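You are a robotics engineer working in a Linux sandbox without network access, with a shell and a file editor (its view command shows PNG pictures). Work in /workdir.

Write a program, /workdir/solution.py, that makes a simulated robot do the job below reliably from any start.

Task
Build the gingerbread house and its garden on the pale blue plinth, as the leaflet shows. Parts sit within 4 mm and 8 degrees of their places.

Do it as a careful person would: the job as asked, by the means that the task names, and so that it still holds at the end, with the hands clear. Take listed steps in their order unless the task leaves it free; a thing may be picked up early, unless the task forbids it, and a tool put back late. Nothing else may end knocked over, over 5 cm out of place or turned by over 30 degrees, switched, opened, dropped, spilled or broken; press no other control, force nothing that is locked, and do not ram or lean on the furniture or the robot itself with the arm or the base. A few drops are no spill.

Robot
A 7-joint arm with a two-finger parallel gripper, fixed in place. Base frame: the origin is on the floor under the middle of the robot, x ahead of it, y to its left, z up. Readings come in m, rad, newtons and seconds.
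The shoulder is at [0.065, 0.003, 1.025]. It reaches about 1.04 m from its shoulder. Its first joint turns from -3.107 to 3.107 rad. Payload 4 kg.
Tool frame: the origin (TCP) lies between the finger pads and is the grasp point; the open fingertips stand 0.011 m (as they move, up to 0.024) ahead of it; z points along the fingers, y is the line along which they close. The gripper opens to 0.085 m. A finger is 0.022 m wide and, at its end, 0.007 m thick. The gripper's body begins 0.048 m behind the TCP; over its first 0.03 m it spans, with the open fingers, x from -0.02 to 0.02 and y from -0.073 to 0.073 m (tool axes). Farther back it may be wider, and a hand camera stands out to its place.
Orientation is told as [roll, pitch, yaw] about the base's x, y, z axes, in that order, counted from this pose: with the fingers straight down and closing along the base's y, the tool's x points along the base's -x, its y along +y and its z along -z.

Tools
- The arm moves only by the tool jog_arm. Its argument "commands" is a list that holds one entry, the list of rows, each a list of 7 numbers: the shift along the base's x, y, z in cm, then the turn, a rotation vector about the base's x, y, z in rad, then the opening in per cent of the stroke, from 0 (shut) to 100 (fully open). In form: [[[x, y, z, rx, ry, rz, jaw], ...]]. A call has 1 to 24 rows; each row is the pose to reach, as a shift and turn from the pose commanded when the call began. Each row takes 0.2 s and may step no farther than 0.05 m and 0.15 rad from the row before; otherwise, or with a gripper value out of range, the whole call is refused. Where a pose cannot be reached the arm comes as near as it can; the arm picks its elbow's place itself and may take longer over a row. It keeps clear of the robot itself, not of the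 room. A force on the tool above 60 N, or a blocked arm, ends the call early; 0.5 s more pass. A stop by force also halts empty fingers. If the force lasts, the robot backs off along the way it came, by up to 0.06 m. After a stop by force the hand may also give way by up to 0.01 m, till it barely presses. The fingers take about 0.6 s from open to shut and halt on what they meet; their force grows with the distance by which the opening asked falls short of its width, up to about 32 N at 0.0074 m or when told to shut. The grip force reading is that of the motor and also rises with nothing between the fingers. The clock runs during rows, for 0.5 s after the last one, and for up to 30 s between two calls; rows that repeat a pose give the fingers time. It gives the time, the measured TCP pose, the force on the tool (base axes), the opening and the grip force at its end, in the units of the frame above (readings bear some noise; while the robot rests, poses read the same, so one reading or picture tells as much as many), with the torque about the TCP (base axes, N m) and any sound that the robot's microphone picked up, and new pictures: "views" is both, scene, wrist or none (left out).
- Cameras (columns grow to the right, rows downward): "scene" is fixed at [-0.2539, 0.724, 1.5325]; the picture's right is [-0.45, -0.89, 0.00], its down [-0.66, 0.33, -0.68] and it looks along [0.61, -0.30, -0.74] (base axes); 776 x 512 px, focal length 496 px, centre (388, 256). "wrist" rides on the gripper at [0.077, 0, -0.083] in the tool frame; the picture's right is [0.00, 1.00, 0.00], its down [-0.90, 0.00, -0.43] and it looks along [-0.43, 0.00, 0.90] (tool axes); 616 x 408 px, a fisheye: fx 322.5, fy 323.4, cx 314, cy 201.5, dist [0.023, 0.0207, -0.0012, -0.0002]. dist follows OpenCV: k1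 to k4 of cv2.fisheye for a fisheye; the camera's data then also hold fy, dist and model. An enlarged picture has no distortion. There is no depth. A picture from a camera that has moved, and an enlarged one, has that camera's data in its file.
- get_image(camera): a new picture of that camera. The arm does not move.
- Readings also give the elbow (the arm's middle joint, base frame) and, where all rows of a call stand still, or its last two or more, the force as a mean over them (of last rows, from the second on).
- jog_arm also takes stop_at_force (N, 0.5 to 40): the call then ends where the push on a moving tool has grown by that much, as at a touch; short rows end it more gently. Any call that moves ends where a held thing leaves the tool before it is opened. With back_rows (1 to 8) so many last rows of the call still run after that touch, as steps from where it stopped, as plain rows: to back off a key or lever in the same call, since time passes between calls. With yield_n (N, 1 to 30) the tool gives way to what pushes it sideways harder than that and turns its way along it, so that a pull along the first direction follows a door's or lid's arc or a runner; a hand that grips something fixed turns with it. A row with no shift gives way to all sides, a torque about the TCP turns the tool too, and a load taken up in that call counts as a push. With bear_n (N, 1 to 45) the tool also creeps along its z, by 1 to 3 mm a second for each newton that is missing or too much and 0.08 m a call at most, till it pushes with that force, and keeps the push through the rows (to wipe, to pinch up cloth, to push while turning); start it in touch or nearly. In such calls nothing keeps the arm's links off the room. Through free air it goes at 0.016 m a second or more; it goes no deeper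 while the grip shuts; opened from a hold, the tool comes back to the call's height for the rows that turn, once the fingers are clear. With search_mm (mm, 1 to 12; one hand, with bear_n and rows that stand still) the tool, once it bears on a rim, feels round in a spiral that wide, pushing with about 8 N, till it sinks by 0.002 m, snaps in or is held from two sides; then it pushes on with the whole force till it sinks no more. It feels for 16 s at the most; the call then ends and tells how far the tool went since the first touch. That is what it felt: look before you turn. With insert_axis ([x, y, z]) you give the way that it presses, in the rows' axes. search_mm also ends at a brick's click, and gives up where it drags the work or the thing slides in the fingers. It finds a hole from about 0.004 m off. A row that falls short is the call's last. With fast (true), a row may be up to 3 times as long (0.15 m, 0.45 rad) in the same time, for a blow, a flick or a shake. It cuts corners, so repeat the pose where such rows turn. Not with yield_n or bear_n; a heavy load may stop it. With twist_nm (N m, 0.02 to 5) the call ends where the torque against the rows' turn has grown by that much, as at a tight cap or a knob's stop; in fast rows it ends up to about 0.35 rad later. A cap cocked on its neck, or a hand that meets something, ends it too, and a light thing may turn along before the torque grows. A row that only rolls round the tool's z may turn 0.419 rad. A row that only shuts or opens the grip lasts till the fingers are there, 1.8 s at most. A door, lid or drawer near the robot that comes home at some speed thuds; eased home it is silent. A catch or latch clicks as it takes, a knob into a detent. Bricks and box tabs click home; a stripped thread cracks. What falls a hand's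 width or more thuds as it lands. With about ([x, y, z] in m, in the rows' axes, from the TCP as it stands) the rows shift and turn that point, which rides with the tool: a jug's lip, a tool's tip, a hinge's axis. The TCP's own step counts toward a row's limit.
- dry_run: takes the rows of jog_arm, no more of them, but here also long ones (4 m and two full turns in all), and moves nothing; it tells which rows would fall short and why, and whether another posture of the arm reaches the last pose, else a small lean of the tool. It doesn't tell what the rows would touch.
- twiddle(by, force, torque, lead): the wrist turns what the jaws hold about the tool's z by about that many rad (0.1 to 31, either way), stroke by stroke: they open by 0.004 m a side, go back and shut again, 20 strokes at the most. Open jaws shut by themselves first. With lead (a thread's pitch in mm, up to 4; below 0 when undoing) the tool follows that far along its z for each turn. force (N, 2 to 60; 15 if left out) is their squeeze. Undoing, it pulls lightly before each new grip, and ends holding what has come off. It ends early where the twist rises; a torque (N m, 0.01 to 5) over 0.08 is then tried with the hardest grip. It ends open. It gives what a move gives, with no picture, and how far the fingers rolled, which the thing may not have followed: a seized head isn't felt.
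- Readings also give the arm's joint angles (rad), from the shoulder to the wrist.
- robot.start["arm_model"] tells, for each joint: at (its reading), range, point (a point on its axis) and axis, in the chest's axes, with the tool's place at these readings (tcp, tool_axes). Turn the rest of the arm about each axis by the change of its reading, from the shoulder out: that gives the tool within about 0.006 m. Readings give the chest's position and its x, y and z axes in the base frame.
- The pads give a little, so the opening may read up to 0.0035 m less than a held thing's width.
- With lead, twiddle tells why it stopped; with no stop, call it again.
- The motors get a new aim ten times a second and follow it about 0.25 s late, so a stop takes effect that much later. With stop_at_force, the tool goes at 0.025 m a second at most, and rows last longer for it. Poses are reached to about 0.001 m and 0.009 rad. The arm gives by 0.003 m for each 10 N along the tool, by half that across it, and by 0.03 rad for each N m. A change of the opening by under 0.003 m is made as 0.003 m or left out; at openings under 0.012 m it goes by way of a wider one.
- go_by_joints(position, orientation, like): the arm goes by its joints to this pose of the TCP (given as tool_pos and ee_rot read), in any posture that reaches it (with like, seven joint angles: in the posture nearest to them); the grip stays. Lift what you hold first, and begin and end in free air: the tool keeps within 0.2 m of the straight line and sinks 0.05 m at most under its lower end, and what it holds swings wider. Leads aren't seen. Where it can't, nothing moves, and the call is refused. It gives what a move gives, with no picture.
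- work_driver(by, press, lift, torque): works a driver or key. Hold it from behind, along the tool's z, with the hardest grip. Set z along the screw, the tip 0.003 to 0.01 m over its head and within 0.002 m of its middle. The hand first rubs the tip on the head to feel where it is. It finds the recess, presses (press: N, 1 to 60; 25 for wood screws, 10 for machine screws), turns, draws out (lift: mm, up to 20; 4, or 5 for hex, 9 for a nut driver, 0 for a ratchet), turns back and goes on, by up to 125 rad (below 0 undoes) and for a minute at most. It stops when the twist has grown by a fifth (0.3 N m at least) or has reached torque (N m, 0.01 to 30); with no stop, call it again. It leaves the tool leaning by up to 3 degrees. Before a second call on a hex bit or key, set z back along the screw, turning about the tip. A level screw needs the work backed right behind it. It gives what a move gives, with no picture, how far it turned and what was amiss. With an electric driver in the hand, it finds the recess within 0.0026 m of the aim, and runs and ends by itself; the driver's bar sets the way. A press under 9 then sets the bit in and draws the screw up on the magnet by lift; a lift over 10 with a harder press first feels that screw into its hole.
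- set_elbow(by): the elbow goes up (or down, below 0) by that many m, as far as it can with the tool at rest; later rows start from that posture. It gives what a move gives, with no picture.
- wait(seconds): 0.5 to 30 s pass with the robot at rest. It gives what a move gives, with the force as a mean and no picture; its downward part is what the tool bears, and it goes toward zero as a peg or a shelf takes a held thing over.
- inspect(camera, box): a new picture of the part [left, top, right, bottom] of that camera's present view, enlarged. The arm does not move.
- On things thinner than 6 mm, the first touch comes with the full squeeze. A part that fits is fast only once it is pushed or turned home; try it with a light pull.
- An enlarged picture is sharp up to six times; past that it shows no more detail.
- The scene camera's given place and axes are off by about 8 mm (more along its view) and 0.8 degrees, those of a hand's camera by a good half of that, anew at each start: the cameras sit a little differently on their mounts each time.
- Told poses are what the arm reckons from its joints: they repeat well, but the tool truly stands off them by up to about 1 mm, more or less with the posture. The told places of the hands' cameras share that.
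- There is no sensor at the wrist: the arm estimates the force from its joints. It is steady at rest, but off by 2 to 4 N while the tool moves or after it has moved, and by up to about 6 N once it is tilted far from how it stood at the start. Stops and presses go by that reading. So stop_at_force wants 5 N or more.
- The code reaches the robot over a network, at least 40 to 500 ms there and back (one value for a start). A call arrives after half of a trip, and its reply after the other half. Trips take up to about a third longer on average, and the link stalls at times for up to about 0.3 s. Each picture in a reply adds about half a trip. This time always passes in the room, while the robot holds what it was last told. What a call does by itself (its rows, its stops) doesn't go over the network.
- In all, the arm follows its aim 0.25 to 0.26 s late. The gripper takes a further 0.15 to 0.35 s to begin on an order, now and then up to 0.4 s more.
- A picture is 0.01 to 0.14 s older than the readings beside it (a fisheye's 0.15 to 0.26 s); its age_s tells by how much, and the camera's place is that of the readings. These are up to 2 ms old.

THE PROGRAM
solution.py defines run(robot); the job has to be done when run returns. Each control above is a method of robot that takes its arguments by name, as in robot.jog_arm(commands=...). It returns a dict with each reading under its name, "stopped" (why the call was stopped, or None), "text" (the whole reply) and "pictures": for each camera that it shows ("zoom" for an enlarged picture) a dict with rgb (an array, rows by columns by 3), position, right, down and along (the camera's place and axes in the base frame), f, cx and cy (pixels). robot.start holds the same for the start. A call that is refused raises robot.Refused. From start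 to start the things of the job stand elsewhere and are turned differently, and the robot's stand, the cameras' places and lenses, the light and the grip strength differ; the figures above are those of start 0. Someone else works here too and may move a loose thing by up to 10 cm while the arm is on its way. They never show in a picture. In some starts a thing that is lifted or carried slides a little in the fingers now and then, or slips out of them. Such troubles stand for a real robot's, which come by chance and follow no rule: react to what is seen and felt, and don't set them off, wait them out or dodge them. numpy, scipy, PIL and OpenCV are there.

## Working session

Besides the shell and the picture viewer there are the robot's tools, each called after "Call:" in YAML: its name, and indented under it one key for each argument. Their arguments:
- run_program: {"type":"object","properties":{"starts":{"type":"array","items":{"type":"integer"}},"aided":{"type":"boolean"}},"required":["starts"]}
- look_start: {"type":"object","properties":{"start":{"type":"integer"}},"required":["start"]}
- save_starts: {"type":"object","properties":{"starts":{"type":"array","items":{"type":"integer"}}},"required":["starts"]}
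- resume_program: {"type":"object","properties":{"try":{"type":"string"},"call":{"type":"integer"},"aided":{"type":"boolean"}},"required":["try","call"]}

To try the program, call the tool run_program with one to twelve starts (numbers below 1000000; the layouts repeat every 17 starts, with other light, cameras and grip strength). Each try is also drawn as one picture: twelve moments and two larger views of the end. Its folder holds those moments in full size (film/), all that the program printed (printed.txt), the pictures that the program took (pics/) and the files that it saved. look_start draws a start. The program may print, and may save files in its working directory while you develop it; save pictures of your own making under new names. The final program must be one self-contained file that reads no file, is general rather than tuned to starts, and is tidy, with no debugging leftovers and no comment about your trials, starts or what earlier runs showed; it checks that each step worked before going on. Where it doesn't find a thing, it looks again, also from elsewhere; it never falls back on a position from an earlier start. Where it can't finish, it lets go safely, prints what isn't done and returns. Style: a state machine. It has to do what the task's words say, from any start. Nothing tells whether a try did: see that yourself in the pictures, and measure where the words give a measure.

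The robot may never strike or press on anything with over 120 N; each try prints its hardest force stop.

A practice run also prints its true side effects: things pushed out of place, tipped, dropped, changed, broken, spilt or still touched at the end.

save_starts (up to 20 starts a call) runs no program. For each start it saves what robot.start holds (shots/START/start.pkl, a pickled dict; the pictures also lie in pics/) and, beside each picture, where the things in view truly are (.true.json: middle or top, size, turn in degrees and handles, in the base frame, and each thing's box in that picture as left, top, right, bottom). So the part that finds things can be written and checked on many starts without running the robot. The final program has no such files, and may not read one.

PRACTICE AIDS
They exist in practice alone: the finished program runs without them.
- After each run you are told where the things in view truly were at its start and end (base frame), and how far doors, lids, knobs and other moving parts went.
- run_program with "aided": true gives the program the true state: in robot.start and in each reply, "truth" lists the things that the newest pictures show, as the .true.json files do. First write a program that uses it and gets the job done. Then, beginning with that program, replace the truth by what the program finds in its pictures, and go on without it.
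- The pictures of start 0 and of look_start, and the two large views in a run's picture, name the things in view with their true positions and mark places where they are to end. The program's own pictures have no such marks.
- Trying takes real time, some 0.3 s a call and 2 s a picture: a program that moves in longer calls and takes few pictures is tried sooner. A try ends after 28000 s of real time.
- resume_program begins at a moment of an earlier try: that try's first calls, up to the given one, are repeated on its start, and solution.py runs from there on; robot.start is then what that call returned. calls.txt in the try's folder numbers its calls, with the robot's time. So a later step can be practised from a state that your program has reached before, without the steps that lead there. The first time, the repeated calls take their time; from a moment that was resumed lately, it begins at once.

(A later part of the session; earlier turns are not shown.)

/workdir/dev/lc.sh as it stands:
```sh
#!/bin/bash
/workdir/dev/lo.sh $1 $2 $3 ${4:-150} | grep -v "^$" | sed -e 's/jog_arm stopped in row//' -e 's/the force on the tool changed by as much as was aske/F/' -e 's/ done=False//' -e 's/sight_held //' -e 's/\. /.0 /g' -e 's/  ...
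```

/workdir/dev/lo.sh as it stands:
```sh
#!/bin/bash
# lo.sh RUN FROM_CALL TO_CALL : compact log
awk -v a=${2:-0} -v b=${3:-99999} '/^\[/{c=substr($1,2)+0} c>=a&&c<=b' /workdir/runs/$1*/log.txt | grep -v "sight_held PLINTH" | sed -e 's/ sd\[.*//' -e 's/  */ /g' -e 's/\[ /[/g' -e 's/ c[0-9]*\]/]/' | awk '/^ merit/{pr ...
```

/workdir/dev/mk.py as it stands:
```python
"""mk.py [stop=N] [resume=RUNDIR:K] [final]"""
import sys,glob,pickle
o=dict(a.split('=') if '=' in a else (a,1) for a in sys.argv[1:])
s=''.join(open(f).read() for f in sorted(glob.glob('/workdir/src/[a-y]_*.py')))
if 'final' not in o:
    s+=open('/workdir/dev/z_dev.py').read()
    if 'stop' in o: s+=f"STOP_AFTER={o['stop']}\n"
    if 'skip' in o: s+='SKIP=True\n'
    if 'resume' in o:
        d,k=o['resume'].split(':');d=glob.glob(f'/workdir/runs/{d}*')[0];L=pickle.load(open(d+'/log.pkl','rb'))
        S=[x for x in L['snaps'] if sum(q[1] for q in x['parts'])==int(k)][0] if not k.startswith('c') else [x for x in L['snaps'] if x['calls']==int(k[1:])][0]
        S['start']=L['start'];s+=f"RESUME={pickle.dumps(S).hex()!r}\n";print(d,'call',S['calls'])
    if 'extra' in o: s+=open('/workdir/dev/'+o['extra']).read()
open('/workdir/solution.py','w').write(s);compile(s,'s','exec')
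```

```bash
cd /workdir; grep -B8 "ask 6.5 -> .*/23.0" runs/044*/log.txt | grep "reach" | cut -c1-100; dev/lc.sh 044_start103 620 730 150 | cut -c1-130 | grep -v "PLINTH\|] lift\|] carry\|] approach\|ask"; echo; dev/lc.sh 044_start95 672 765 150 | cut -c1-130 | grep -v "PLINTH\|] lift\|] carry\|] approach\|ask"
```

```text
runs/044_start102/log.txt-[733 t1014 c153] reach right candy stick w27.3 g0.0 F[-1.  0.  0.] 
 fit175 FIGURE m0.63 d[-0.0 -0.4 0.7][-0.2 0.5 0.9]
[630] align w6.8 g4.8 F[-1.0 -2.0 0.] off[0.1 0.4 42.9][-0.3 0.6 1.1]
 fit177 FIGURE m0.52 d[-0.5 -0.6 0.1][-0.7 0.8 0.4]
[634] insert w6.8 g4.9 F[-1.0 -2.0 -0.] off[-0.3 -0.2 16.7][-0.4 0.5 -0.4]
 SHORT [0.001 -0.001 -0.003 -0.001 -0.0 -0.001] [1.33 0.92 0.12 1.31 0.3 1.11 -2.21] [1.27 0.92 0.0 1.31 0.4 1.13 -2.28]
 fit179 FIGURE m0.45 d[-0.9 -0.4 3.0 ][-0.3 2.7 0.6]
[640] withdraw w6.8 g4.7 F[-1.0 -1.0 4.] off[-0.5 1.0 12.9][0.4 1.8 0.2]
[641] align w6.8 g4.8 F[-1.0 -1.0 -1.] off[-0.5 1.0 12.9][0.4 1.8 0.2]
 fit181 FIGURE m0.37 d[-1.0 -0.6 -0.2][-0.1 1.0 0.5]
[646] align w6.8 g5.3 F[-1.0 -1.0 -0.] off[-1.2 0.5 17.3][0.3 2.9 0.8]
 fit183 FIGURE m0.44 d[-0.7 -0.5 1.1][-0.2 0.8 0.3]
[650] insert w6.8 g5.5 F[-1.0 -1.0 0.] off[0.3 0.1 18.5][-0.2 -0.2 -0.3]
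 fit185 FIGURE m0.43 d[-0.9 -0.4 3.7][0.1 2.9 -0.1]
[656] withdraw w6.8 g4.9 F[-2.0 -3.0 6.] off[0.1 0.8 12.8][0.3 1.8 -0.3]
[657] align w6.8 g4.9 F[-1.0 -2.0 1.] off[0.1 0.8 12.8][0.3 1.8 -0.3]
 fit187 FIGURE m0.42 d[-0.4 -0.3 -0.1][-0.2 0.5 0.2]
[662] align w6.8 g5.1 F[-1.0 -1.0 -0.] off[-0.3 0.0 17.9][-0.1 2.3 -0.0 ]
 fit189 FIGURE m0.42 d[-0.4 0.1 -0.2][-0.3 0.7 0.2]
[666] insert w6.8 g5.0 F[-1.0 -1.0 0.] off[0.4 -0.3 17.4][-0.1 0.2 0.1]
 fit191 FIGURE m0.49 d[0.6 0.2 1.8][-0.5 -1.3 -0.3]
[672] withdraw w7.1 g5.0 F[-1.0 -2.0 5.] off[0.8 0.0 12.5][-0.0 -2.2 -0.6]
[673] align w6.8 g4.8 F[-1.0 -1.0 -2.] off[0.8 0.0 12.5][-0.0 -2.2 -0.6]
 fit193 FIGURE m0.44 d[-0.2 0.1 2.6][-0.4 -0.5 0.0 ]
[677] insert w6.8 g4.5 F[-1.0 -1.0 -2.] off[0.6 -0.9 19.2][0.1 -1.4 -0.2]
 fit195 FIGURE m0.38 d[0.4 0.2 2.9][0.3 1.0 -0.3]
[683] withdraw w6.8 g4.7 F[-2.0 -1.0 3.] off[0.9 1.7 13.1][0.3 0.6 -0.5]
[684] align w6.8 g5.2 F[-0.0 -0.0 -0.] off[0.9 1.7 13.1][0.3 0.6 -0.5]
 fit197 FIGURE m0.50 d[-0.2 -0.3 1.3][-0.3 1.2 0.1]
[689] align w6.8 g4.1 F[-2.0 -2.0 -0.] off[0.3 1.2 19.2][0.1 1.8 -0.3]
 fit199 FIGURE m0.46 d[-0.1 -0.1 0.8][-0.3 1.1 0.2]
[693] insert w6.8 g4.2 F[-2.0 -2.0 -1.] off[0.4 0.2 16.6][-0.0 0.1 0.1]
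 fit201 FIGURE m0.47 d[0.6 -0.1 2.9][-0.4 -2.2 -0.2]
[699] withdraw w7.1 g4.9 F[-3.0 -2.0 4.] off[1.5 -0.0 12.3][-0.1 -3.2 -0.3]
[700] align w6.8 g4.7 F[-1.0 -1.0 -1.] off[1.5 -0.0 12.3][-0.1 -3.2 -0.3]
 fit203 FIGURE m0.52 d[0.3 -0.1 1.0 ][0.1 -0.5 0.1]
[705] align w6.8 g4.9 F[-2.0 -1.0 0.] off[2.2 0.3 19.7][-0.0 -3.7 -0.2]
 fit205 FIGURE m0.52 d[-0.1 -0.1 0.6][0.1 -0.3 -0.0 ]
[709] insert w6.8 g4.8 F[-2.0 -1.0 -0.] off[-0.4 0.2 17.4][-0.1 0.1 0.2]
 fit207 FIGURE m0.43 d[-0.9 0.1 -0.1][0.2 1.6 0.1]
 fit209 FIGURE m0.47 d[-0.7 -0.0 -0.2][0.1 1.5 -0.1]
[720] release w6.8 g5.0 F[-0.0 -1.0 3.] off[-0.9 -0.2 1.0 ][-0.1 2.0 0.1]
[722] check w16.0 g0.0 F[-1.0 -2.0 -1.] off[0.0 0.0 0.][0.0 0.0 0.]
 fit210 confirm FIGURE m0.63 d[-1.0 -0.4 2.1][-0.1 0.1 -0.3]
[725] choose figure w16.0 g0.0 F[-0.0 -1.0 -1.] off[-1.0 -0.4 2.1][-0.1 0.1 -0.3] done=True
[725] examine orange gumdrop w16.0 g0.0 F[-0.0 -1.0 -1.] 
 fit211 examine ORANGE_GUMDROP m0.55 d[2.1 0.5 2.3][1.8 1.8 -0.4]
 at_rest orange gumdrop m0.55 [-70.0 477.0 -8.] up[-0.0 0.0 1.] x[-0.7 -0.7 -0.0 ]
 seated orange gumdrop m0.00 

[674] grip w23.1 g0.1 F[-0.0 1.0 1.] plan 0.0 g0.0 pk0.0 z[0.0 -0.0 -1.] x[1.0 -0.0 -0.] -> z[0.0 -0.0 -1.] x[1.0 -0.0 -0.] r2 Tru
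 fit186 sight_part CANDY m0.38 d[-0.1 0.1 0.0 ][-0.0 -0.1 0.0 ]
 fit188 CANDY m0.28 d[0.2 -0.1 0.2][-0.1 -0.3 0.0 ]
[685] align w9.9 g25.7 F[-2.0 2.0 1.] off[0.5 -0.9 42.1][-0.2 -0.1 -0.0 ]
 fit190 CANDY m0.17 d[0.2 -0.1 0.1][-0.1 -0.3 0.0 ]
[689] insert w9.9 g26.1 F[-2.0 2.0 1.] off[-0.1 0.1 17.4][-0.1 -0.0 -0.0 ]
 STOPPED  6: F [0.3707, 0.2852, 0.8029] [-1.5, 0.7, 1.5] 0.0099 26.0
 fit192 CANDY m0.13 d[0.2 -0.0 -0.0 ][-0.0 -0.3 0.0 ]
[695] withdraw w9.9 g26.3 F[-2.0 0.0 1.] off[-0.2 0.4 11.2][-0.1 -0.0 -0.1]
[696] align w9.9 g25.8 F[-1.0 2.0 -2.] off[-0.2 0.4 11.2][-0.1 -0.0 -0.1]
 fit194 CANDY m0.16 d[0.3 -0.0 0.1][-0.0 -0.4 0.0 ]
[700] insert w9.9 g25.7 F[-1.0 2.0 -2.] off[-0.3 0.0 18.4][-0.1 -0.1 -0.0 ]
 STOPPED  6: F [0.3718, 0.2854, 0.804] [-1.5, 1.9, 0.5] 0.0099 26.1
 fit196 CANDY m0.13 d[0.2 -0.0 0.0 ][-0.0 -0.2 -0.0 ]
[706] withdraw w9.9 g26.6 F[-2.0 2.0 0.] off[0.6 -0.1 12.2][-0.1 0.0 -0.0 ]
[707] align w9.9 g26.2 F[-2.0 3.0 -1.] off[0.6 -0.1 12.2][-0.1 0.0 -0.0 ]
 fit198 CANDY m0.21 d[0.4 -0.1 0.0 ][-0.1 -0.6 -0.0 ]
[711] insert w9.9 g26.2 F[-2.0 3.0 -1.] off[0.3 -0.4 18.2][-0.2 -0.3 -0.1]
 STOPPED  5: F [0.3723, 0.2845, 0.8039] [-2.0, 0.7, 2.3] 0.0099 25.8
 fit200 CANDY m0.13 d[0.1 -0.0 0.0 ][-0.0 -0.2 -0.0 ]
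[717] withdraw w9.9 g25.8 F[-2.0 1.0 2.] off[0.2 -0.8 12.2][0.4 0.4 -0.1]
[718] align w9.9 g26.0 F[-1.0 1.0 -0.] off[0.2 -0.8 12.2][0.4 0.4 -0.1]
 fit202 CANDY m0.18 d[0.3 -0.1 0.1][-0.1 -0.4 0.0 ]
[722] insert w9.9 g26.3 F[-1.0 1.0 -0.] off[-0.1 -0.9 18.7][0.3 0.1 -0.0 ]
 STOPPED  6: F [0.3711, 0.2854, 0.803] [-0.5, 1.1, -1.1] 0.0099 25.9
 fit204 CANDY m0.15 d[0.2 -0.1 -0.0 ][-0.1 -0.3 0.0 ]
[728] withdraw w9.9 g25.7 F[-1.0 1.0 -1.] off[-0.0 0.6 11.3][0.3 0.3 -0.0 ]
[729] align w9.9 g25.6 F[-1.0 2.0 -1.] off[-0.0 0.6 11.3][0.3 0.3 -0.0 ]
 fit206 CANDY m0.16 d[0.2 -0.0 0.1][-0.0 -0.3 0.0 ]
[734] align w9.9 g26.2 F[-2.0 1.0 -0.] off[-0.6 1.0 17.6][0.3 0.2 -0.1]
 fit208 CANDY m0.17 d[0.2 -0.1 0.0 ][-0.0 -0.4 0.0 ]
[738] insert w9.9 g25.6 F[-2.0 1.0 0.] off[0.2 -0.4 16.3][-0.1 -0.2 0.0 ]
 STOPPED  6: F [0.3728, 0.2865, 0.8042] [-1.5, 0.4, 2.9] 0.0099 25.4
 fit210 CANDY m0.14 d[0.3 -0.0 0.0 ][-0.0 -0.5 -0.0 ]
[744] withdraw w9.9 g26.3 F[-1.0 0.0 2.] off[2.1 0.1 12.6][-0.1 -0.2 0.1]
[745] align w9.9 g25.7 F[-2.0 1.0 0.] off[2.1 0.1 12.6][-0.1 -0.2 0.1]
 fit212 CANDY m0.17 d[0.3 -0.0 -0.1][-0.0 -0.4 0.0 ]
[750] align w9.9 g25.5 F[-2.0 -0.0 -2.] off[1.6 0.2 17.6][-0.1 -0.2 0.1]
 fit214 CANDY m0.19 d[0.2 -0.1 0.0 ][-0.1 -0.2 -0.0 ]
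[754] insert w9.9 g25.9 F[-2.0 -0.0 -2.] off[0.7 -0.4 17.9][-0.1 -0.0 0.0 ]
 fit216 CANDY m0.13 d[0.2 -0.0 -0.0 ][-0.0 -0.3 0.0 ]
 fit218 CANDY m0.05 d[0.1 -0.0 0.0 ][-0.0 -0.1 0.0 ]
[765] release w9.9 g25.6 F[2.0 5.0 3.] off[-1.1 0.2 0.4][0.1 -0.2 -0.0 ]
```

```bash
cd /workdir && python dev/mk.py final && wc -l solution.py && awk 'length>120' solution.py | head && python -m pyflakes solution.py 2>&1 | head; grep -n -i -E "start [0-9]|run 0|trial|debug|TODO|earlier run" solution.py | head; grep -n -E "open\(|pickle|import " solution.py
```

```text
1948 solution.py
python3.13: No module named pyflakes
595:    def ranked(trials, blur):
596:        scores = -0.5 * ((change + trials) ** 2).sum(1) / 100
598:            offsets = trials @ rate.T
603:        return trials[np.argsort(-scores)]
9:import collections
10:import contextlib
11:import copy
12:import functools
13:import itertools
14:import math
16:import cv2
17:import numpy as np
18:from scipy.interpolate import interp1d
19:from scipy.ndimage import gaussian_filter1d
20:from scipy.optimize import least_squares
21:from scipy.spatial import ConvexHull
22:from scipy.spatial.transform import Rotation, Slerp
```

```bash
cd /workdir && sed -n 1,520p solution.py
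```

```text
"""Builds the gingerbread house and its garden on the plinth, step by step as the leaflet shows.

The kit's parts are described by their shapes.  Each is found by fitting its shape to the pictures, gripped just
hard enough to carry it, measured again in the hand above its place, let down, and checked.  `Builder` is the state
machine that does this; everything before it is geometry, vision and arm handling.

Poses are 4 x 4 matrices in the base frame, in metres.  Shapes are written down in millimetres.
"""
import collections
import contextlib
import copy
import functools
import itertools
import math

import cv2
import numpy as np
from scipy.interpolate import interp1d
from scipy.ndimage import gaussian_filter1d
from scipy.optimize import least_squares
from scipy.spatial import ConvexHull
from scipy.spatial.transform import Rotation, Slerp

MM = 0.001
DEG = math.pi / 180
X_AXIS, Y_AXIS, UP = np.eye(3)


# ---------------------------------------------------------------------------------------------------- geometry

def turn(vector):
    """Rotation matrix of a rotation vector."""
    return cv2.Rodrigues(np.asarray(vector, float))[0]


def turn_of(matrix):
    """Rotation vector of a rotation matrix."""
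    return Rotation.from_matrix(matrix).as_rotvec()


def frame(position=(0, 0, 0), rotation=None):
    pose = np.eye(4)
    pose[:3, 3] = position
    if rotation is not None:
        pose[:3, :3] = rotation
    return pose


def at(x=0, y=0, z=0, yaw=0, pitch=0, roll=0):
    """Pose from millimetres and degrees."""
    rotation = turn(UP * yaw * DEG) @ turn(Y_AXIS * pitch * DEG) @ turn(X_AXIS * roll * DEG)
    return frame(np.array([x, y, z]) * MM, rotation)


def inverse(pose):
    return frame(-pose[:3, :3].T @ pose[:3, 3], pose[:3, :3].T)


def placed(pose, points):
    return np.asarray(points) @ pose[:3, :3].T + pose[:3, 3]


def shifted(pose, shift):
    return frame(pose[:3, 3] + shift, pose[:3, :3])


def motion(six):
    """Pose of a small motion: three shifts, then a rotation vector."""
    return frame(six[:3], turn(six[3:]))


def motion_of(pose):
    return np.r_[pose[:3, 3], turn_of(pose[:3, :3])]


def between(start, end, share):
    return start @ motion(share * motion_of(inverse(start) @ end))


def unit(vectors):
    return vectors / (np.linalg.norm(vectors, axis=-1, keepdims=True) + 1e-12)


def wrapped(angle):
    return (angle + math.pi) % (2 * math.pi) - math.pi


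def turn_between(a, b):
    """Rotation vector that takes the direction a to the direction b by the shortest way."""
    axis = np.cross(a, b)
    return unit(axis) * math.atan2(np.linalg.norm(axis), np.dot(a, b))


def box(x, y, z):
    """Corners of a box; a single number stands for the range from minus to plus that number."""
    return np.array(list(itertools.product(*[(-r, r) if np.isscalar(r) else r for r in (x, y, z)])), float)


def circle(x, y, radius, sides=24):
    angles = np.arange(sides) * 2 * math.pi / sides
    return np.c_[x + radius * np.cos(angles), y + radius * np.sin(angles)]


def rectangle(x, y, length, width):
    return np.array([[-1, -1], [1, -1], [1, 1], [-1, 1]]) * [length / 2, width / 2] + [x, y]


def stroke(start, end, width):
    start, end = np.array(start, float), np.array(end, float)
    side = unit(end - start)[::-1] * [-width / 2, width / 2]
    return np.array([start - side, end - side, end + side, start + side])


def mirrored(outline):
    return [(-a, b) for a, b in outline]


def slab(outline, thickness):
    """Corners of a plate whose outline lies in the x-z plane."""
    return np.array([(x, y, z) for x, z in outline for y in (-thickness / 2, thickness / 2)], float)


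def lathed(profile, sides=24):
    """Corners of a body of revolution about z, from (radius, height) pairs."""
    return np.vstack([np.c_[circle(0, 0, r, sides), np.full(sides, z)] for r, z in profile])


def farthest_shift(shape, before, after):
    """How far any corner of a shape is moved from one pose to another."""
    return np.linalg.norm(placed(after, shape.corners) - placed(before, shape.corners), axis=1).max()


class Shape:
    """A rigid thing: convex pieces with their colours, and marks (outlines on its faces).

    It keeps samples of its edges, for fitting to pictures, and of its skin, for colour and clearance tests.
    """

    def __init__(self, pieces, marks=(), rounding=0.0, spacing=2.5):
        self.rounding, self.spacing = rounding * MM, spacing * MM
        self.hulls = [ConvexHull(np.asarray(corners, float) * MM) for corners, _ in pieces]
        self.colours, self.marks = [colour for _, colour in pieces], marks
        faces = [hull.equations[np.unique(hull.equations.round(6), axis=0, return_index=True)[1]]
                 for hull in self.hulls]
        self.planes = np.vstack(faces)
        self.first_plane = np.cumsum([0] + [len(f) for f in faces[:-1]])
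        self.corners = np.vstack([hull.points[hull.vertices] for hull in self.hulls])
        self.low, self.high = self.corners.min(0), self.corners.max(0)
        self.middle = (self.low + self.high) / 2
        self.radius = np.linalg.norm(self.corners - self.middle, axis=1).max()

    def piece_distances(self, points):
        return np.maximum.reduceat(points @ self.planes[:, :3].T + self.planes[:, 3], self.first_plane, axis=1)

    def distance(self, points):
        """How far each point is outside the shape at least; negative inside."""
        return self.piece_distances(points).min(1)

    def hides(self, points, eye):
        """Whether the shape stands between each point and the eye."""
        ray = eye - points
        offset = points @ self.planes[:, :3].T + self.planes[:, 3] + 0.15 * MM
        rate = ray @ self.planes[:, :3].T
        crossing = -offset / np.where(np.abs(rate) < 1e-12, 1e-12, rate)
        enter = np.maximum.reduceat(np.where(rate <= -1e-12, crossing, 0.0), self.first_plane, axis=1)
        leave = np.minimum.reduceat(np.where(rate > -1e-12, crossing, 1.0), self.first_plane, axis=1)
        return (np.maximum(enter, 0) < np.minimum(leave, 1)).any(1)

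    def _bare(self, points, piece):
        distances = self.piece_distances(points)
        distances[:, piece] = 1
        return distances.min(1) > 0.1 * MM

    def _along(self, start, end):
        length = np.linalg.norm(end - start)
        count = int(min(40, max(1, round(length / self.spacing))))
        return start + np.outer((np.arange(count) + 0.5) / count, end - start), length / count

    def edges(self):
        """Samples of the edges: point, tangent, both faces' normals, outward direction, length and colour."""
        rows = []
        for piece, hull in enumerate(self.hulls):
            for face, neighbours in enumerate(hull.neighbors):
                for other in neighbours[neighbours > face]:
                    first, second = hull.equations[[face, other], :3]
                    start, end = hull.points[np.intersect1d(hull.simplices[face], hull.simplices[other])]
                    if first @ second > 0.9999 or np.linalg.norm(end - start) < 0.9 * MM:
                        continue
                    points, length = self._along(start, end)
                    rows += [(p, unit(end - start), first, second, unit(first + second), length, self.colours[piece])
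                             for p in points[self._bare(points, piece)]]
        for plane, outline, colour in self.marks:
            corners = placed(plane, np.c_[np.asarray(outline) * MM, np.zeros(len(outline))])
            normal = plane[:3, 2]
            for start, end in zip(corners, np.roll(corners, -1, 0)):
                outward = unit(np.cross(end - start, normal))
                outward *= np.sign(outward @ (start - corners.mean(0)))
                points, length = self._along(start, end)
                rows += [(p, unit(end - start), normal, normal, outward, length, colour) for p in points]
        return [np.array(column) for column in zip(*rows)]

    def skin(self):
        """Evenly spread samples of the surface: point, normal and colour."""
        rng, rows = np.random.default_rng(0), []
        for piece, hull in enumerate(self.hulls):
            triangles = hull.points[hull.simplices]
            areas = np.linalg.norm(np.cross(*(triangles[:, 1:] - triangles[:, :1]).transpose(1, 0, 2)), axis=1)
            count = int(min(3000, hull.area / self.spacing ** 2)) + 1
            face = np.searchsorted(np.cumsum(areas), (np.arange(count) + 0.5) / count * areas.sum())
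            points = np.einsum("nk,nkd->nd", rng.dirichlet([1, 1, 1], count), triangles[face])
            bare = self._bare(points, piece)
            rows += [(p, n, self.colours[piece]) for p, n in zip(points[bare], hull.equations[face[bare], :3])]
        points, normals, colours = (np.array(column) for column in zip(*rows))
        colours = colours.astype("U12")
        for plane, outline, colour in self.marks:
            flat = placed(inverse(plane), points) / MM
            sides = ConvexHull(outline).equations
            colours[(np.abs(flat[:, 2]) < 2) & ((flat[:, :2] @ sides[:, :2].T + sides[:, 2]).max(1) < 0)] = colour
        return points, normals, colours

    def cloud(self):
        """Corners, edges and skin, thinned out for clearance tests."""
        points = np.vstack([self.corners, self.edges[0], self.skin[0]])
        return points[np.unique(np.floor(points / (2 * self.spacing)), axis=0, return_index=True)[1]]


class Body:
    """A shape at a pose."""

    def __init__(self, shape, pose):
        self.shape, self.pose = shape, pose

    @property
    def middle(self):
        return placed(self.pose, self.shape.middle)

    def distance(self, points, within):
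        """Least distance of the points from the body, or `within` if none is nearer than that."""
        local = (points - self.pose[:3, 3]) @ self.pose[:3, :3]
        near = local[((local > self.shape.low - within) & (local < self.shape.high + within)).all(1)]
        return min(within, self.shape.distance(near).min()) if len(near) else within

    def hides(self, points, eye):
        back = inverse(self.pose)
        points, eye = placed(back, points), placed(back, eye)
        rays, middle = unit(points - eye), self.shape.middle - eye
        near = middle @ middle - np.maximum(rays @ middle, 0) ** 2 < self.shape.radius ** 2
        hidden = np.zeros(len(points), bool)
        if near.any():
            hidden[near] = self.shape.hides(points[near], eye)
        return hidden


def gaps(movers, bodies, within):
    """For each of the bodies, its least distance from any of the movers, up to `within`."""
    points = np.vstack([placed(mover.pose, mover.shape.cloud) for mover in movers])
    low, high = points.min(0), points.max(0)
    result = np.full(len(bodies), within)
    for index, body in enumerate(bodies):
        middle = body.middle
        if np.linalg.norm(middle - np.clip(middle, low, high)) < body.shape.radius + within:
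            result[index] = body.distance(points, within)
        if 0 < result[index] < within:
            corners = placed(body.pose, body.shape.corners)
            result[index] = min(mover.distance(corners, result[index]) for mover in movers)
    return result


# ---------------------------------------------------------------------------------------------------- the kit
# The kit's frame lies in the middle of the plinth's top: x to the back, y to the left, z up.
# A plate's own frame lies in the middle of its shoulder line: x along it, y through it, z up.

PLATE = 7.0
TAB_DEPTH = 13.0
MAT_Z, TABLE_Z = -17.0, -23.0
ROOF_SLOPE, RIDGE_Z = 35.0, 92.0
HOUSE_MIDDLE = np.array([30, 0, 0]) * MM


def plate(colour, middle_pieces, side_pieces=(), tab=0, marks=(), side_marks=()):
    """A symmetric plate from the right halves of its middle pieces and from its right-hand pieces."""
    if tab:
        middle_pieces = [*middle_pieces, [(tab, 0), (tab, 1.5 - TAB_DEPTH), (tab - 1.5, -TAB_DEPTH)]]
    outlines = [half + mirrored(half) for half in middle_pieces]
    outlines += [outline for piece in side_pieces for outline in (piece, mirrored(piece))]
    marks = [*marks, *side_marks, *[(mirrored(outline), tint) for outline, tint in side_marks]]
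    faces = [at(y=-PLATE / 2 - 0.7, roll=90), at(y=PLATE / 2 + 0.7, yaw=180, roll=90)]
    return Shape([(slab(outline, PLATE), colour) for outline in outlines],
                 [(face, outline, tint) for face in faces for outline, tint in marks], rounding=0.8)


def gable(marks):
    body = [[(50, 0), (50, 57), (0, RIDGE_Z)]]
    hook = [[(50, 40), (55.7, 45.2), (54.1, 54.1), (50, 57)], [(55.7, 45.2), (64.5, 57.8), (59.3, 61.5), (54.1, 54.1)]]
    return plate("ginger", body, hook, 30, marks, [(stroke((0.6, 86), (46.3, 54), 1.9), "icing")])


def arc(z, radius, first):
    return [(radius * math.cos(a * DEG), z + radius * math.sin(a * DEG)) for a in range(first, 91, 30)]


DOORWAY = [(12, 2)] + arc(29, 12, 0)
DOOR_GABLE = gable([(circle(0, 65.5, 6.6, 12), "red"), (DOORWAY + mirrored(DOORWAY)[-2::-1], "dark")])
WINDOW_GABLE = gable([(circle(0, 65.5, 6.6, 12), "yellow")])
WALL = plate("ginger", [[(42, 0), (42, 54)]], tab=24)
DARK_TREE = plate("fir", [[(27, 0), (14.5, 25)]], [[(3.8, 25), (14.5, 25), (14, 26), (3.8, 26)],
                                                   [(3.8, 26), (21, 26), (8.5, 50), (5.3, 50), (3.8, 46)]], 12)
LIGHT_TREE = plate("lime", [[(21, 26.5), (2, 66)]], [[(5.3, 0), (27, 0), (14, 26.5), (3.8, 26.5), (3.8, 1.5)]])
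FIGURE = plate("ginger", [[(13, 0), (9, 22)], [(9, 22), (9, 34)], [(7, 34), (7, 38)], arc(45, 10, -30)],
               [[(9, 26), (21, 25), (23, 29.5), (21, 34), (9, 34)]], 10)
DOOR = plate("crimson", [[(12, 0)] + arc(28, 12, 0)], tab=8)
FENCE = plate("wafer", [[(27, 0), (27, 16)]],
              [[(x - 4.8, 16), (x + 4.8, 16), (x + 4.8, 22), (x, 27), (x - 4.8, 22)] for x in (7.4, 22.2)], 18,
              [(rectangle(0, 7.5, 50, 1.9), "icing")])
CANDY = Shape([(lathed([(3.8, -13), (5, -11.5), (5, 47), (3.2, 49)], 16), "icing")])
GUMDROP_PROFILE = [(7.8, 0), (9, 1.2), (9, 20.5), (6.6, 26.2), (2.5, 29)]
ORANGE_GUMDROP = Shape([(lathed(GUMDROP_PROFILE), "orange")], spacing=2)
PURPLE_GUMDROP = Shape([(lathed(GUMDROP_PROFILE), "purple")], spacing=2)
PANEL = Shape([(box(59, 31, (0, 6)), "ginger"), (lathed([(9, 6), (9, 17), (6, 20)]), "red")],
              [(at(z=7), circle(x, 0, 4.5, 12), tint)
               for x, tint in ((-42, "fir"), (-22, "yellow"), (22, "yellow"), (42, "fir"))], rounding=0.4)
ROLL = Shape([(lathed([(6, -59), (7, -58), (7, 58), (6, 59)], 16)[:, ::-1], "wafer")])
CHIMNEY_LEG = [(18, 0), (18, 18), (8, 18), (8, 5), (15, 0)]
CHIMNEY = Shape([(box(18, 11, (18, 36)), "chocolate"), (slab(CHIMNEY_LEG, 22), "chocolate"),
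                 (slab(mirrored(CHIMNEY_LEG), 22), "chocolate"), (box(18.5, 11.5, (36, 39)), "icing")],
                rounding=0.4, spacing=2)

SLOTS = [(-16, 0, 7.6, 60.6), (76, 0, 7.6, 60.6), (-40, -18, 16.6, 7.6), (-40, 75, 7.6, 20.6)] + [
    (x, side * y, length, width) for side in (1, -1)
    for x, y, length, width in ((30, 46.5, 48.6, 7.6), (40, 106, 7.6, 24.6), (-86, 75, 7.6, 36.6))]
HOLES = [(-86, 30, 5.35), (-86, -30, 5.35), (-42, -70, 9.5), (-42, -108, 9.5)]
PLINTH = Shape([(box(105, 140, (MAT_Z, 0)), "blue")],
               [(at(), outline, "socket") for outline in
                [rectangle(*slot) for slot in SLOTS] + [circle(*hole, 20) for hole in HOLES]], spacing=3)
LEAFLET_SPACE = Shape([(slab([(0, 0), (170, 290), (300, 290), (300, 0)], 900), "paper")])


def levelled(shape, pose):
    """For a round part that lies on its side, the equivalent pose whose y axis is level."""
    axis = 0 if shape is ROLL else 2
    if shape not in (ROLL, CANDY, ORANGE_GUMDROP, PURPLE_GUMDROP) or abs(pose[2, axis]) > 0.7:
        return pose
    level = unit(np.cross(UP, pose[:3, axis]))
    return frame(pose[:3, 3], turn(turn_between(pose[:3, 1], level)) @ pose[:3, :3])


# ---------------------------------------------------------------------------------------------------- the hand

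# The ends of the fully open fingers in the tool's frame: the pads, and the grey tips that carry them.
OPEN_FINGERTIPS = Shape([(box(10.7, y, z) * [1, side, 1] + [0, 0.35, 0], "dark") for side in (1, -1)
                         for y, z in (((42.6, 44), (-28.4, 8.6)), ((44, 49.35), (-28.4, 5.6)))],
                        [(at(10.7, pitch=90), rectangle(11.4, side * 46.7 + 0.35, 34, 5.35), "dark")
                         for side in (1, -1)], spacing=1.5)


def fingertip(opening):
    """How far the fingertips stand ahead of the TCP, in mm, at an opening in mm."""
    return math.sqrt(57.5 ** 2 - (opening / 2 - 5.7) ** 2) - 33.3


@functools.lru_cache(maxsize=None)
def hand(opening, with_wrist=True):
    """The fingers, and the rest of the hand if asked for, in the tool's frame, at an opening in whole mm."""
    def link(outline, half_width):
        return np.array([(x, y, z) for y, z in outline for x in (-half_width, half_width)])

    def bar(start, end, radius, half_width):
        return link(np.vstack([circle(*start, radius, 8), circle(*end, radius, 8)]), half_width)

    half, tip = opening / 2, fingertip(opening)
    crank = 0.8 * (1 - opening / 85) - 0.12
    knuckle = (30.6 + 31.7 * math.cos(crank), -83.5 + 31.7 * math.sin(crank))
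    finger = [box(11, (half, half + 7.3), (tip - 38, tip)),
              link([(half + 7, tip - 4), (half + 12, tip - 6), (half + 14, tip - 38), (half + 7, tip - 38)], 9),
              link([(half + 2, tip - 38), (half + 14, tip - 34), (half + 31, tip - 47), (half + 31, tip - 57),
                    (half + 2, tip - 52)], 13.5),
              bar((half + 7.5, tip - 44.5), (13.2, -77.5), 6.5, 19.5),
              bar((half + 25.5, tip - 51), knuckle, 6.5, 12), bar((30.6, -83.5), knuckle, 7.5, 12.5)]
    fixed = [box(19, 38, (-100, -63)), lathed([(39, -140), (39, -90)], 12), lathed([(47, -330), (43, -135)], 12),
             box((74, 106), 14, (-116, -84)), box((35, 80), 6, (-125, -100)), box((-66, -38), 20, (-135, -80)),
             box((35, 85), 48, (-178, -135))]
    pieces = finger + [piece * [1, -1, 1] for piece in finger] + (fixed if with_wrist else [])
    return Shape([(piece, "dark") for piece in pieces], spacing=4)


# ---------------------------------------------------------------------------------------------------- vision

# Each colour's mean and deviation in redness, blueness and brightness, relative to the plinth's blue.
PALETTE = {
    "blue": ((0.0, 0.01, -0.1), (0.03, 0.06, 0.25)), "socket": ((-0.11, 0.2, -1.0), (0.06, 0.1, 0.3)),
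    "wood": ((0.165, -0.44, -0.35), (0.025, 0.045, 0.3)),
    "ginger": ((0.35, -0.49, -1.08), (0.045, 0.11, 0.4)), "chocolate": ((0.29, -0.21, -1.4), (0.045, 0.07, 0.27)),
    "wafer": ((0.155, -0.63, -0.6), (0.03, 0.1, 0.4)), "icing": ((0.15, -0.22, -0.05), (0.04, 0.08, 0.3)),
    "fir": ((-0.63, -0.7, -0.9), (0.16, 0.2, 0.42)), "lime": ((-0.43, -0.96, -0.45), (0.09, 0.17, 0.33)),
    "crimson": ((0.88, 0.02, -1.6), (0.18, 0.22, 0.4)),
    "red": ((0.94, -0.15, -1.4), (0.12, 0.12, 0.5)), "yellow": ((0.01, -1.05, -0.25), (0.06, 0.18, 0.35)),
    "orange": ((0.33, -0.38, -0.55), (0.04, 0.11, 0.35)), "purple": ((0.33, 0.22, -0.7), (0.07, 0.17, 0.45)),
}
BACKGROUND = {"blue", "wood"}
TO_FEATURES = np.array([[1, 0, 0], [-1.23, -1.15, 1], [0.3, 1, 0]], np.float32)


def likeness(logs, colour, shade=0.0):
    """How sure it is, from 0 to 1, that balanced logarithms of red, green and blue show a colour of the palette.

    The thing may lie in a shadow that takes up to `shade` off its brightness.
    """
    features = logs @ TO_FEATURES

    def density(name):
        mean, deviation = np.array(PALETTE[name], np.float32)
        off = features - mean
        off[..., 2] += np.clip(-off[..., 2], 0, shade)
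        return np.exp(-0.5 * ((off / deviation) ** 2).sum(-1)) / deviation.prod()

    own = density(colour)
    return own / (own + sum(density(name) for name in BACKGROUND - {colour}) + 3)


class View:
    """A picture with its camera's pose (x right, y down, z along the view)."""

    def __init__(self, picture):
        self.rgb = np.asarray(picture["rgb"])
        axes = np.array([picture["right"], picture["down"], picture["along"]], float).T
        self.pose = frame(picture["position"], Rotation.from_matrix(axes).as_matrix())
        self.focal = np.array([picture["f"], picture.get("fy", picture["f"])], float)
        self.centre = np.array([picture["cx"], picture["cy"]], float) - 0.5
        self.fisheye = picture.get("dist") if picture.get("model") == "fisheye" else None
        self.size = np.array(self.rgb.shape[1::-1])
        self.white, self.shade, self.blockers = None, 0.0, []

    @property
    def eye(self):
        return self.pose[:3, 3]

    def logs(self):
        return np.log(cv2.GaussianBlur(self.rgb.astype(np.float32), (0, 0), 0.7) + 8)

    def project(self, points):
        local = (np.asarray(points) - self.eye) @ self.pose[:3, :3]
        if self.fisheye is None:
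            return self.centre + self.focal * local[..., :2] / np.maximum(local[..., 2:], 1e-3)
        radius = np.linalg.norm(local[..., :2], axis=-1, keepdims=True) + 1e-12
        angle = np.arctan2(radius, local[..., 2:])
        bent = angle * (1 + sum(k * angle ** (2 * i + 2) for i, k in enumerate(self.fisheye)))
        return self.centre + self.focal * local[..., :2] * bent / radius

    def inside(self, pixels, margin=2):
        return ((pixels >= margin) & (pixels <= self.size - 1 - margin)).all(-1)

    def sample(self, image, pixels):
        """Values of an image of this view at a two-dimensional array of pixels."""
        return cv2.remap(image, pixels.astype(np.float32), None, cv2.INTER_LINEAR, borderMode=cv2.BORDER_REPLICATE)

    def free_of(self, bodies):
        """An image that is 1 wherever none of the bodies, and no part of the robot, is in the picture."""
        image = np.ones(self.rgb.shape[:2], np.float32)
        for body in [*bodies, *self.blockers]:
            for hull in body.shape.hulls:
                corners = placed(body.pose, hull.points[hull.vertices])
                corners = corners[(corners - self.eye) @ self.pose[:3, 2] > 0.02]
                if len(corners) > 2:
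                    cv2.fillConvexPoly(image, cv2.convexHull(self.project(corners).astype(np.int32)), 0)
        return cv2.erode(image, np.ones((5, 5), np.uint8))

    def sees(self, points, bodies):
        seen = self.inside(self.project(points))
        for body in [*bodies, *self.blockers]:
            if seen.any():
                seen[seen] = ~body.hides(points[seen], self.eye)
        return seen

    def likeness(self, pixels, colour):
        """How sure it is that pixels show a colour; those that are overexposed may well be icing."""
        logs = self.sample(self.logs, pixels)
        glare = 0.6 * (logs.max(-1) > math.log(258)) if colour == "icing" else 0
        return np.maximum(likeness(logs - self.white, colour, self.shade), glare)

    def flattened(self, image, plane, xs, ys):
        """An image of this view redrawn on a grid in the x-y plane of a pose, and which cells lie in the picture."""
        grid = np.stack([*np.meshgrid(xs, ys), np.zeros((len(ys), len(xs)))], -1)
        pixels = self.project(placed(plane, grid))
        return self.sample(image, pixels), self.inside(pixels)


class Trace:
    """How strongly a picture shows an edge at each distance from where a body's edges are expected."""

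    def __init__(self, view, body, others, reach):
        points, tangents, first, second, outward, lengths, colours = body.shape.edges
        rays = unit(placed(inverse(body.pose), view.eye) - points)
        facing = np.c_[(first * rays).sum(1), (second * rays).sum(1)]
        bend = (first * second).sum(1)
        rim, mark = (facing[:, 0] > 0) != (facing[:, 1] > 0), bend > 0.9999
        keep = rim | (facing.min(1) > 0.25) & (mark | (bend < 0.85))
        keep[keep] = view.sees(placed(body.pose, points[keep]), [body, *others])
        across = np.cross(tangents, rays)
        lengths = lengths * np.linalg.norm(across, axis=1)
        across = unit(across) * np.sign((across * outward).sum(1))[:, None]
        inset = body.shape.rounding * np.where(rim[:, None], 1.414 * outward - across, 0.414 * outward)
        self.view, self.points = view, (points - inset * ~mark[:, None])[keep]
        self.weights = (lengths * np.where(rim, 1.0, np.where(mark, 0.7, 0.3)))[keep]
        if not keep.any():
            return
        world = placed(body.pose, self.points)
        self.pixels = view.project(world)
        along, aside = (view.project(placed(body.pose, self.points + 0.1 * MM * way[keep])) - self.pixels
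                        for way in (tangents, across))
        self.normals = unit(along)[:, ::-1] * [-1, 1]
        self.normals *= np.sign((self.normals * aside).sum(1))[:, None]
        self.scale = view.focal[0] / np.linalg.norm(world.mean(0) - view.eye)
        self.span = int(np.clip(reach * self.scale, 4, 90)) + 3
        lines = self.pixels[:, None] + self.normals[:, None] * np.arange(-self.span, self.span + 1)[:, None]
        taps = [lines + along[:, None] * k for k in (-6, 0, 6)]
        slope = gaussian_filter1d(sum(view.sample(view.logs, tap) for tap in taps) / 3, 0.9, axis=1, order=1)
```

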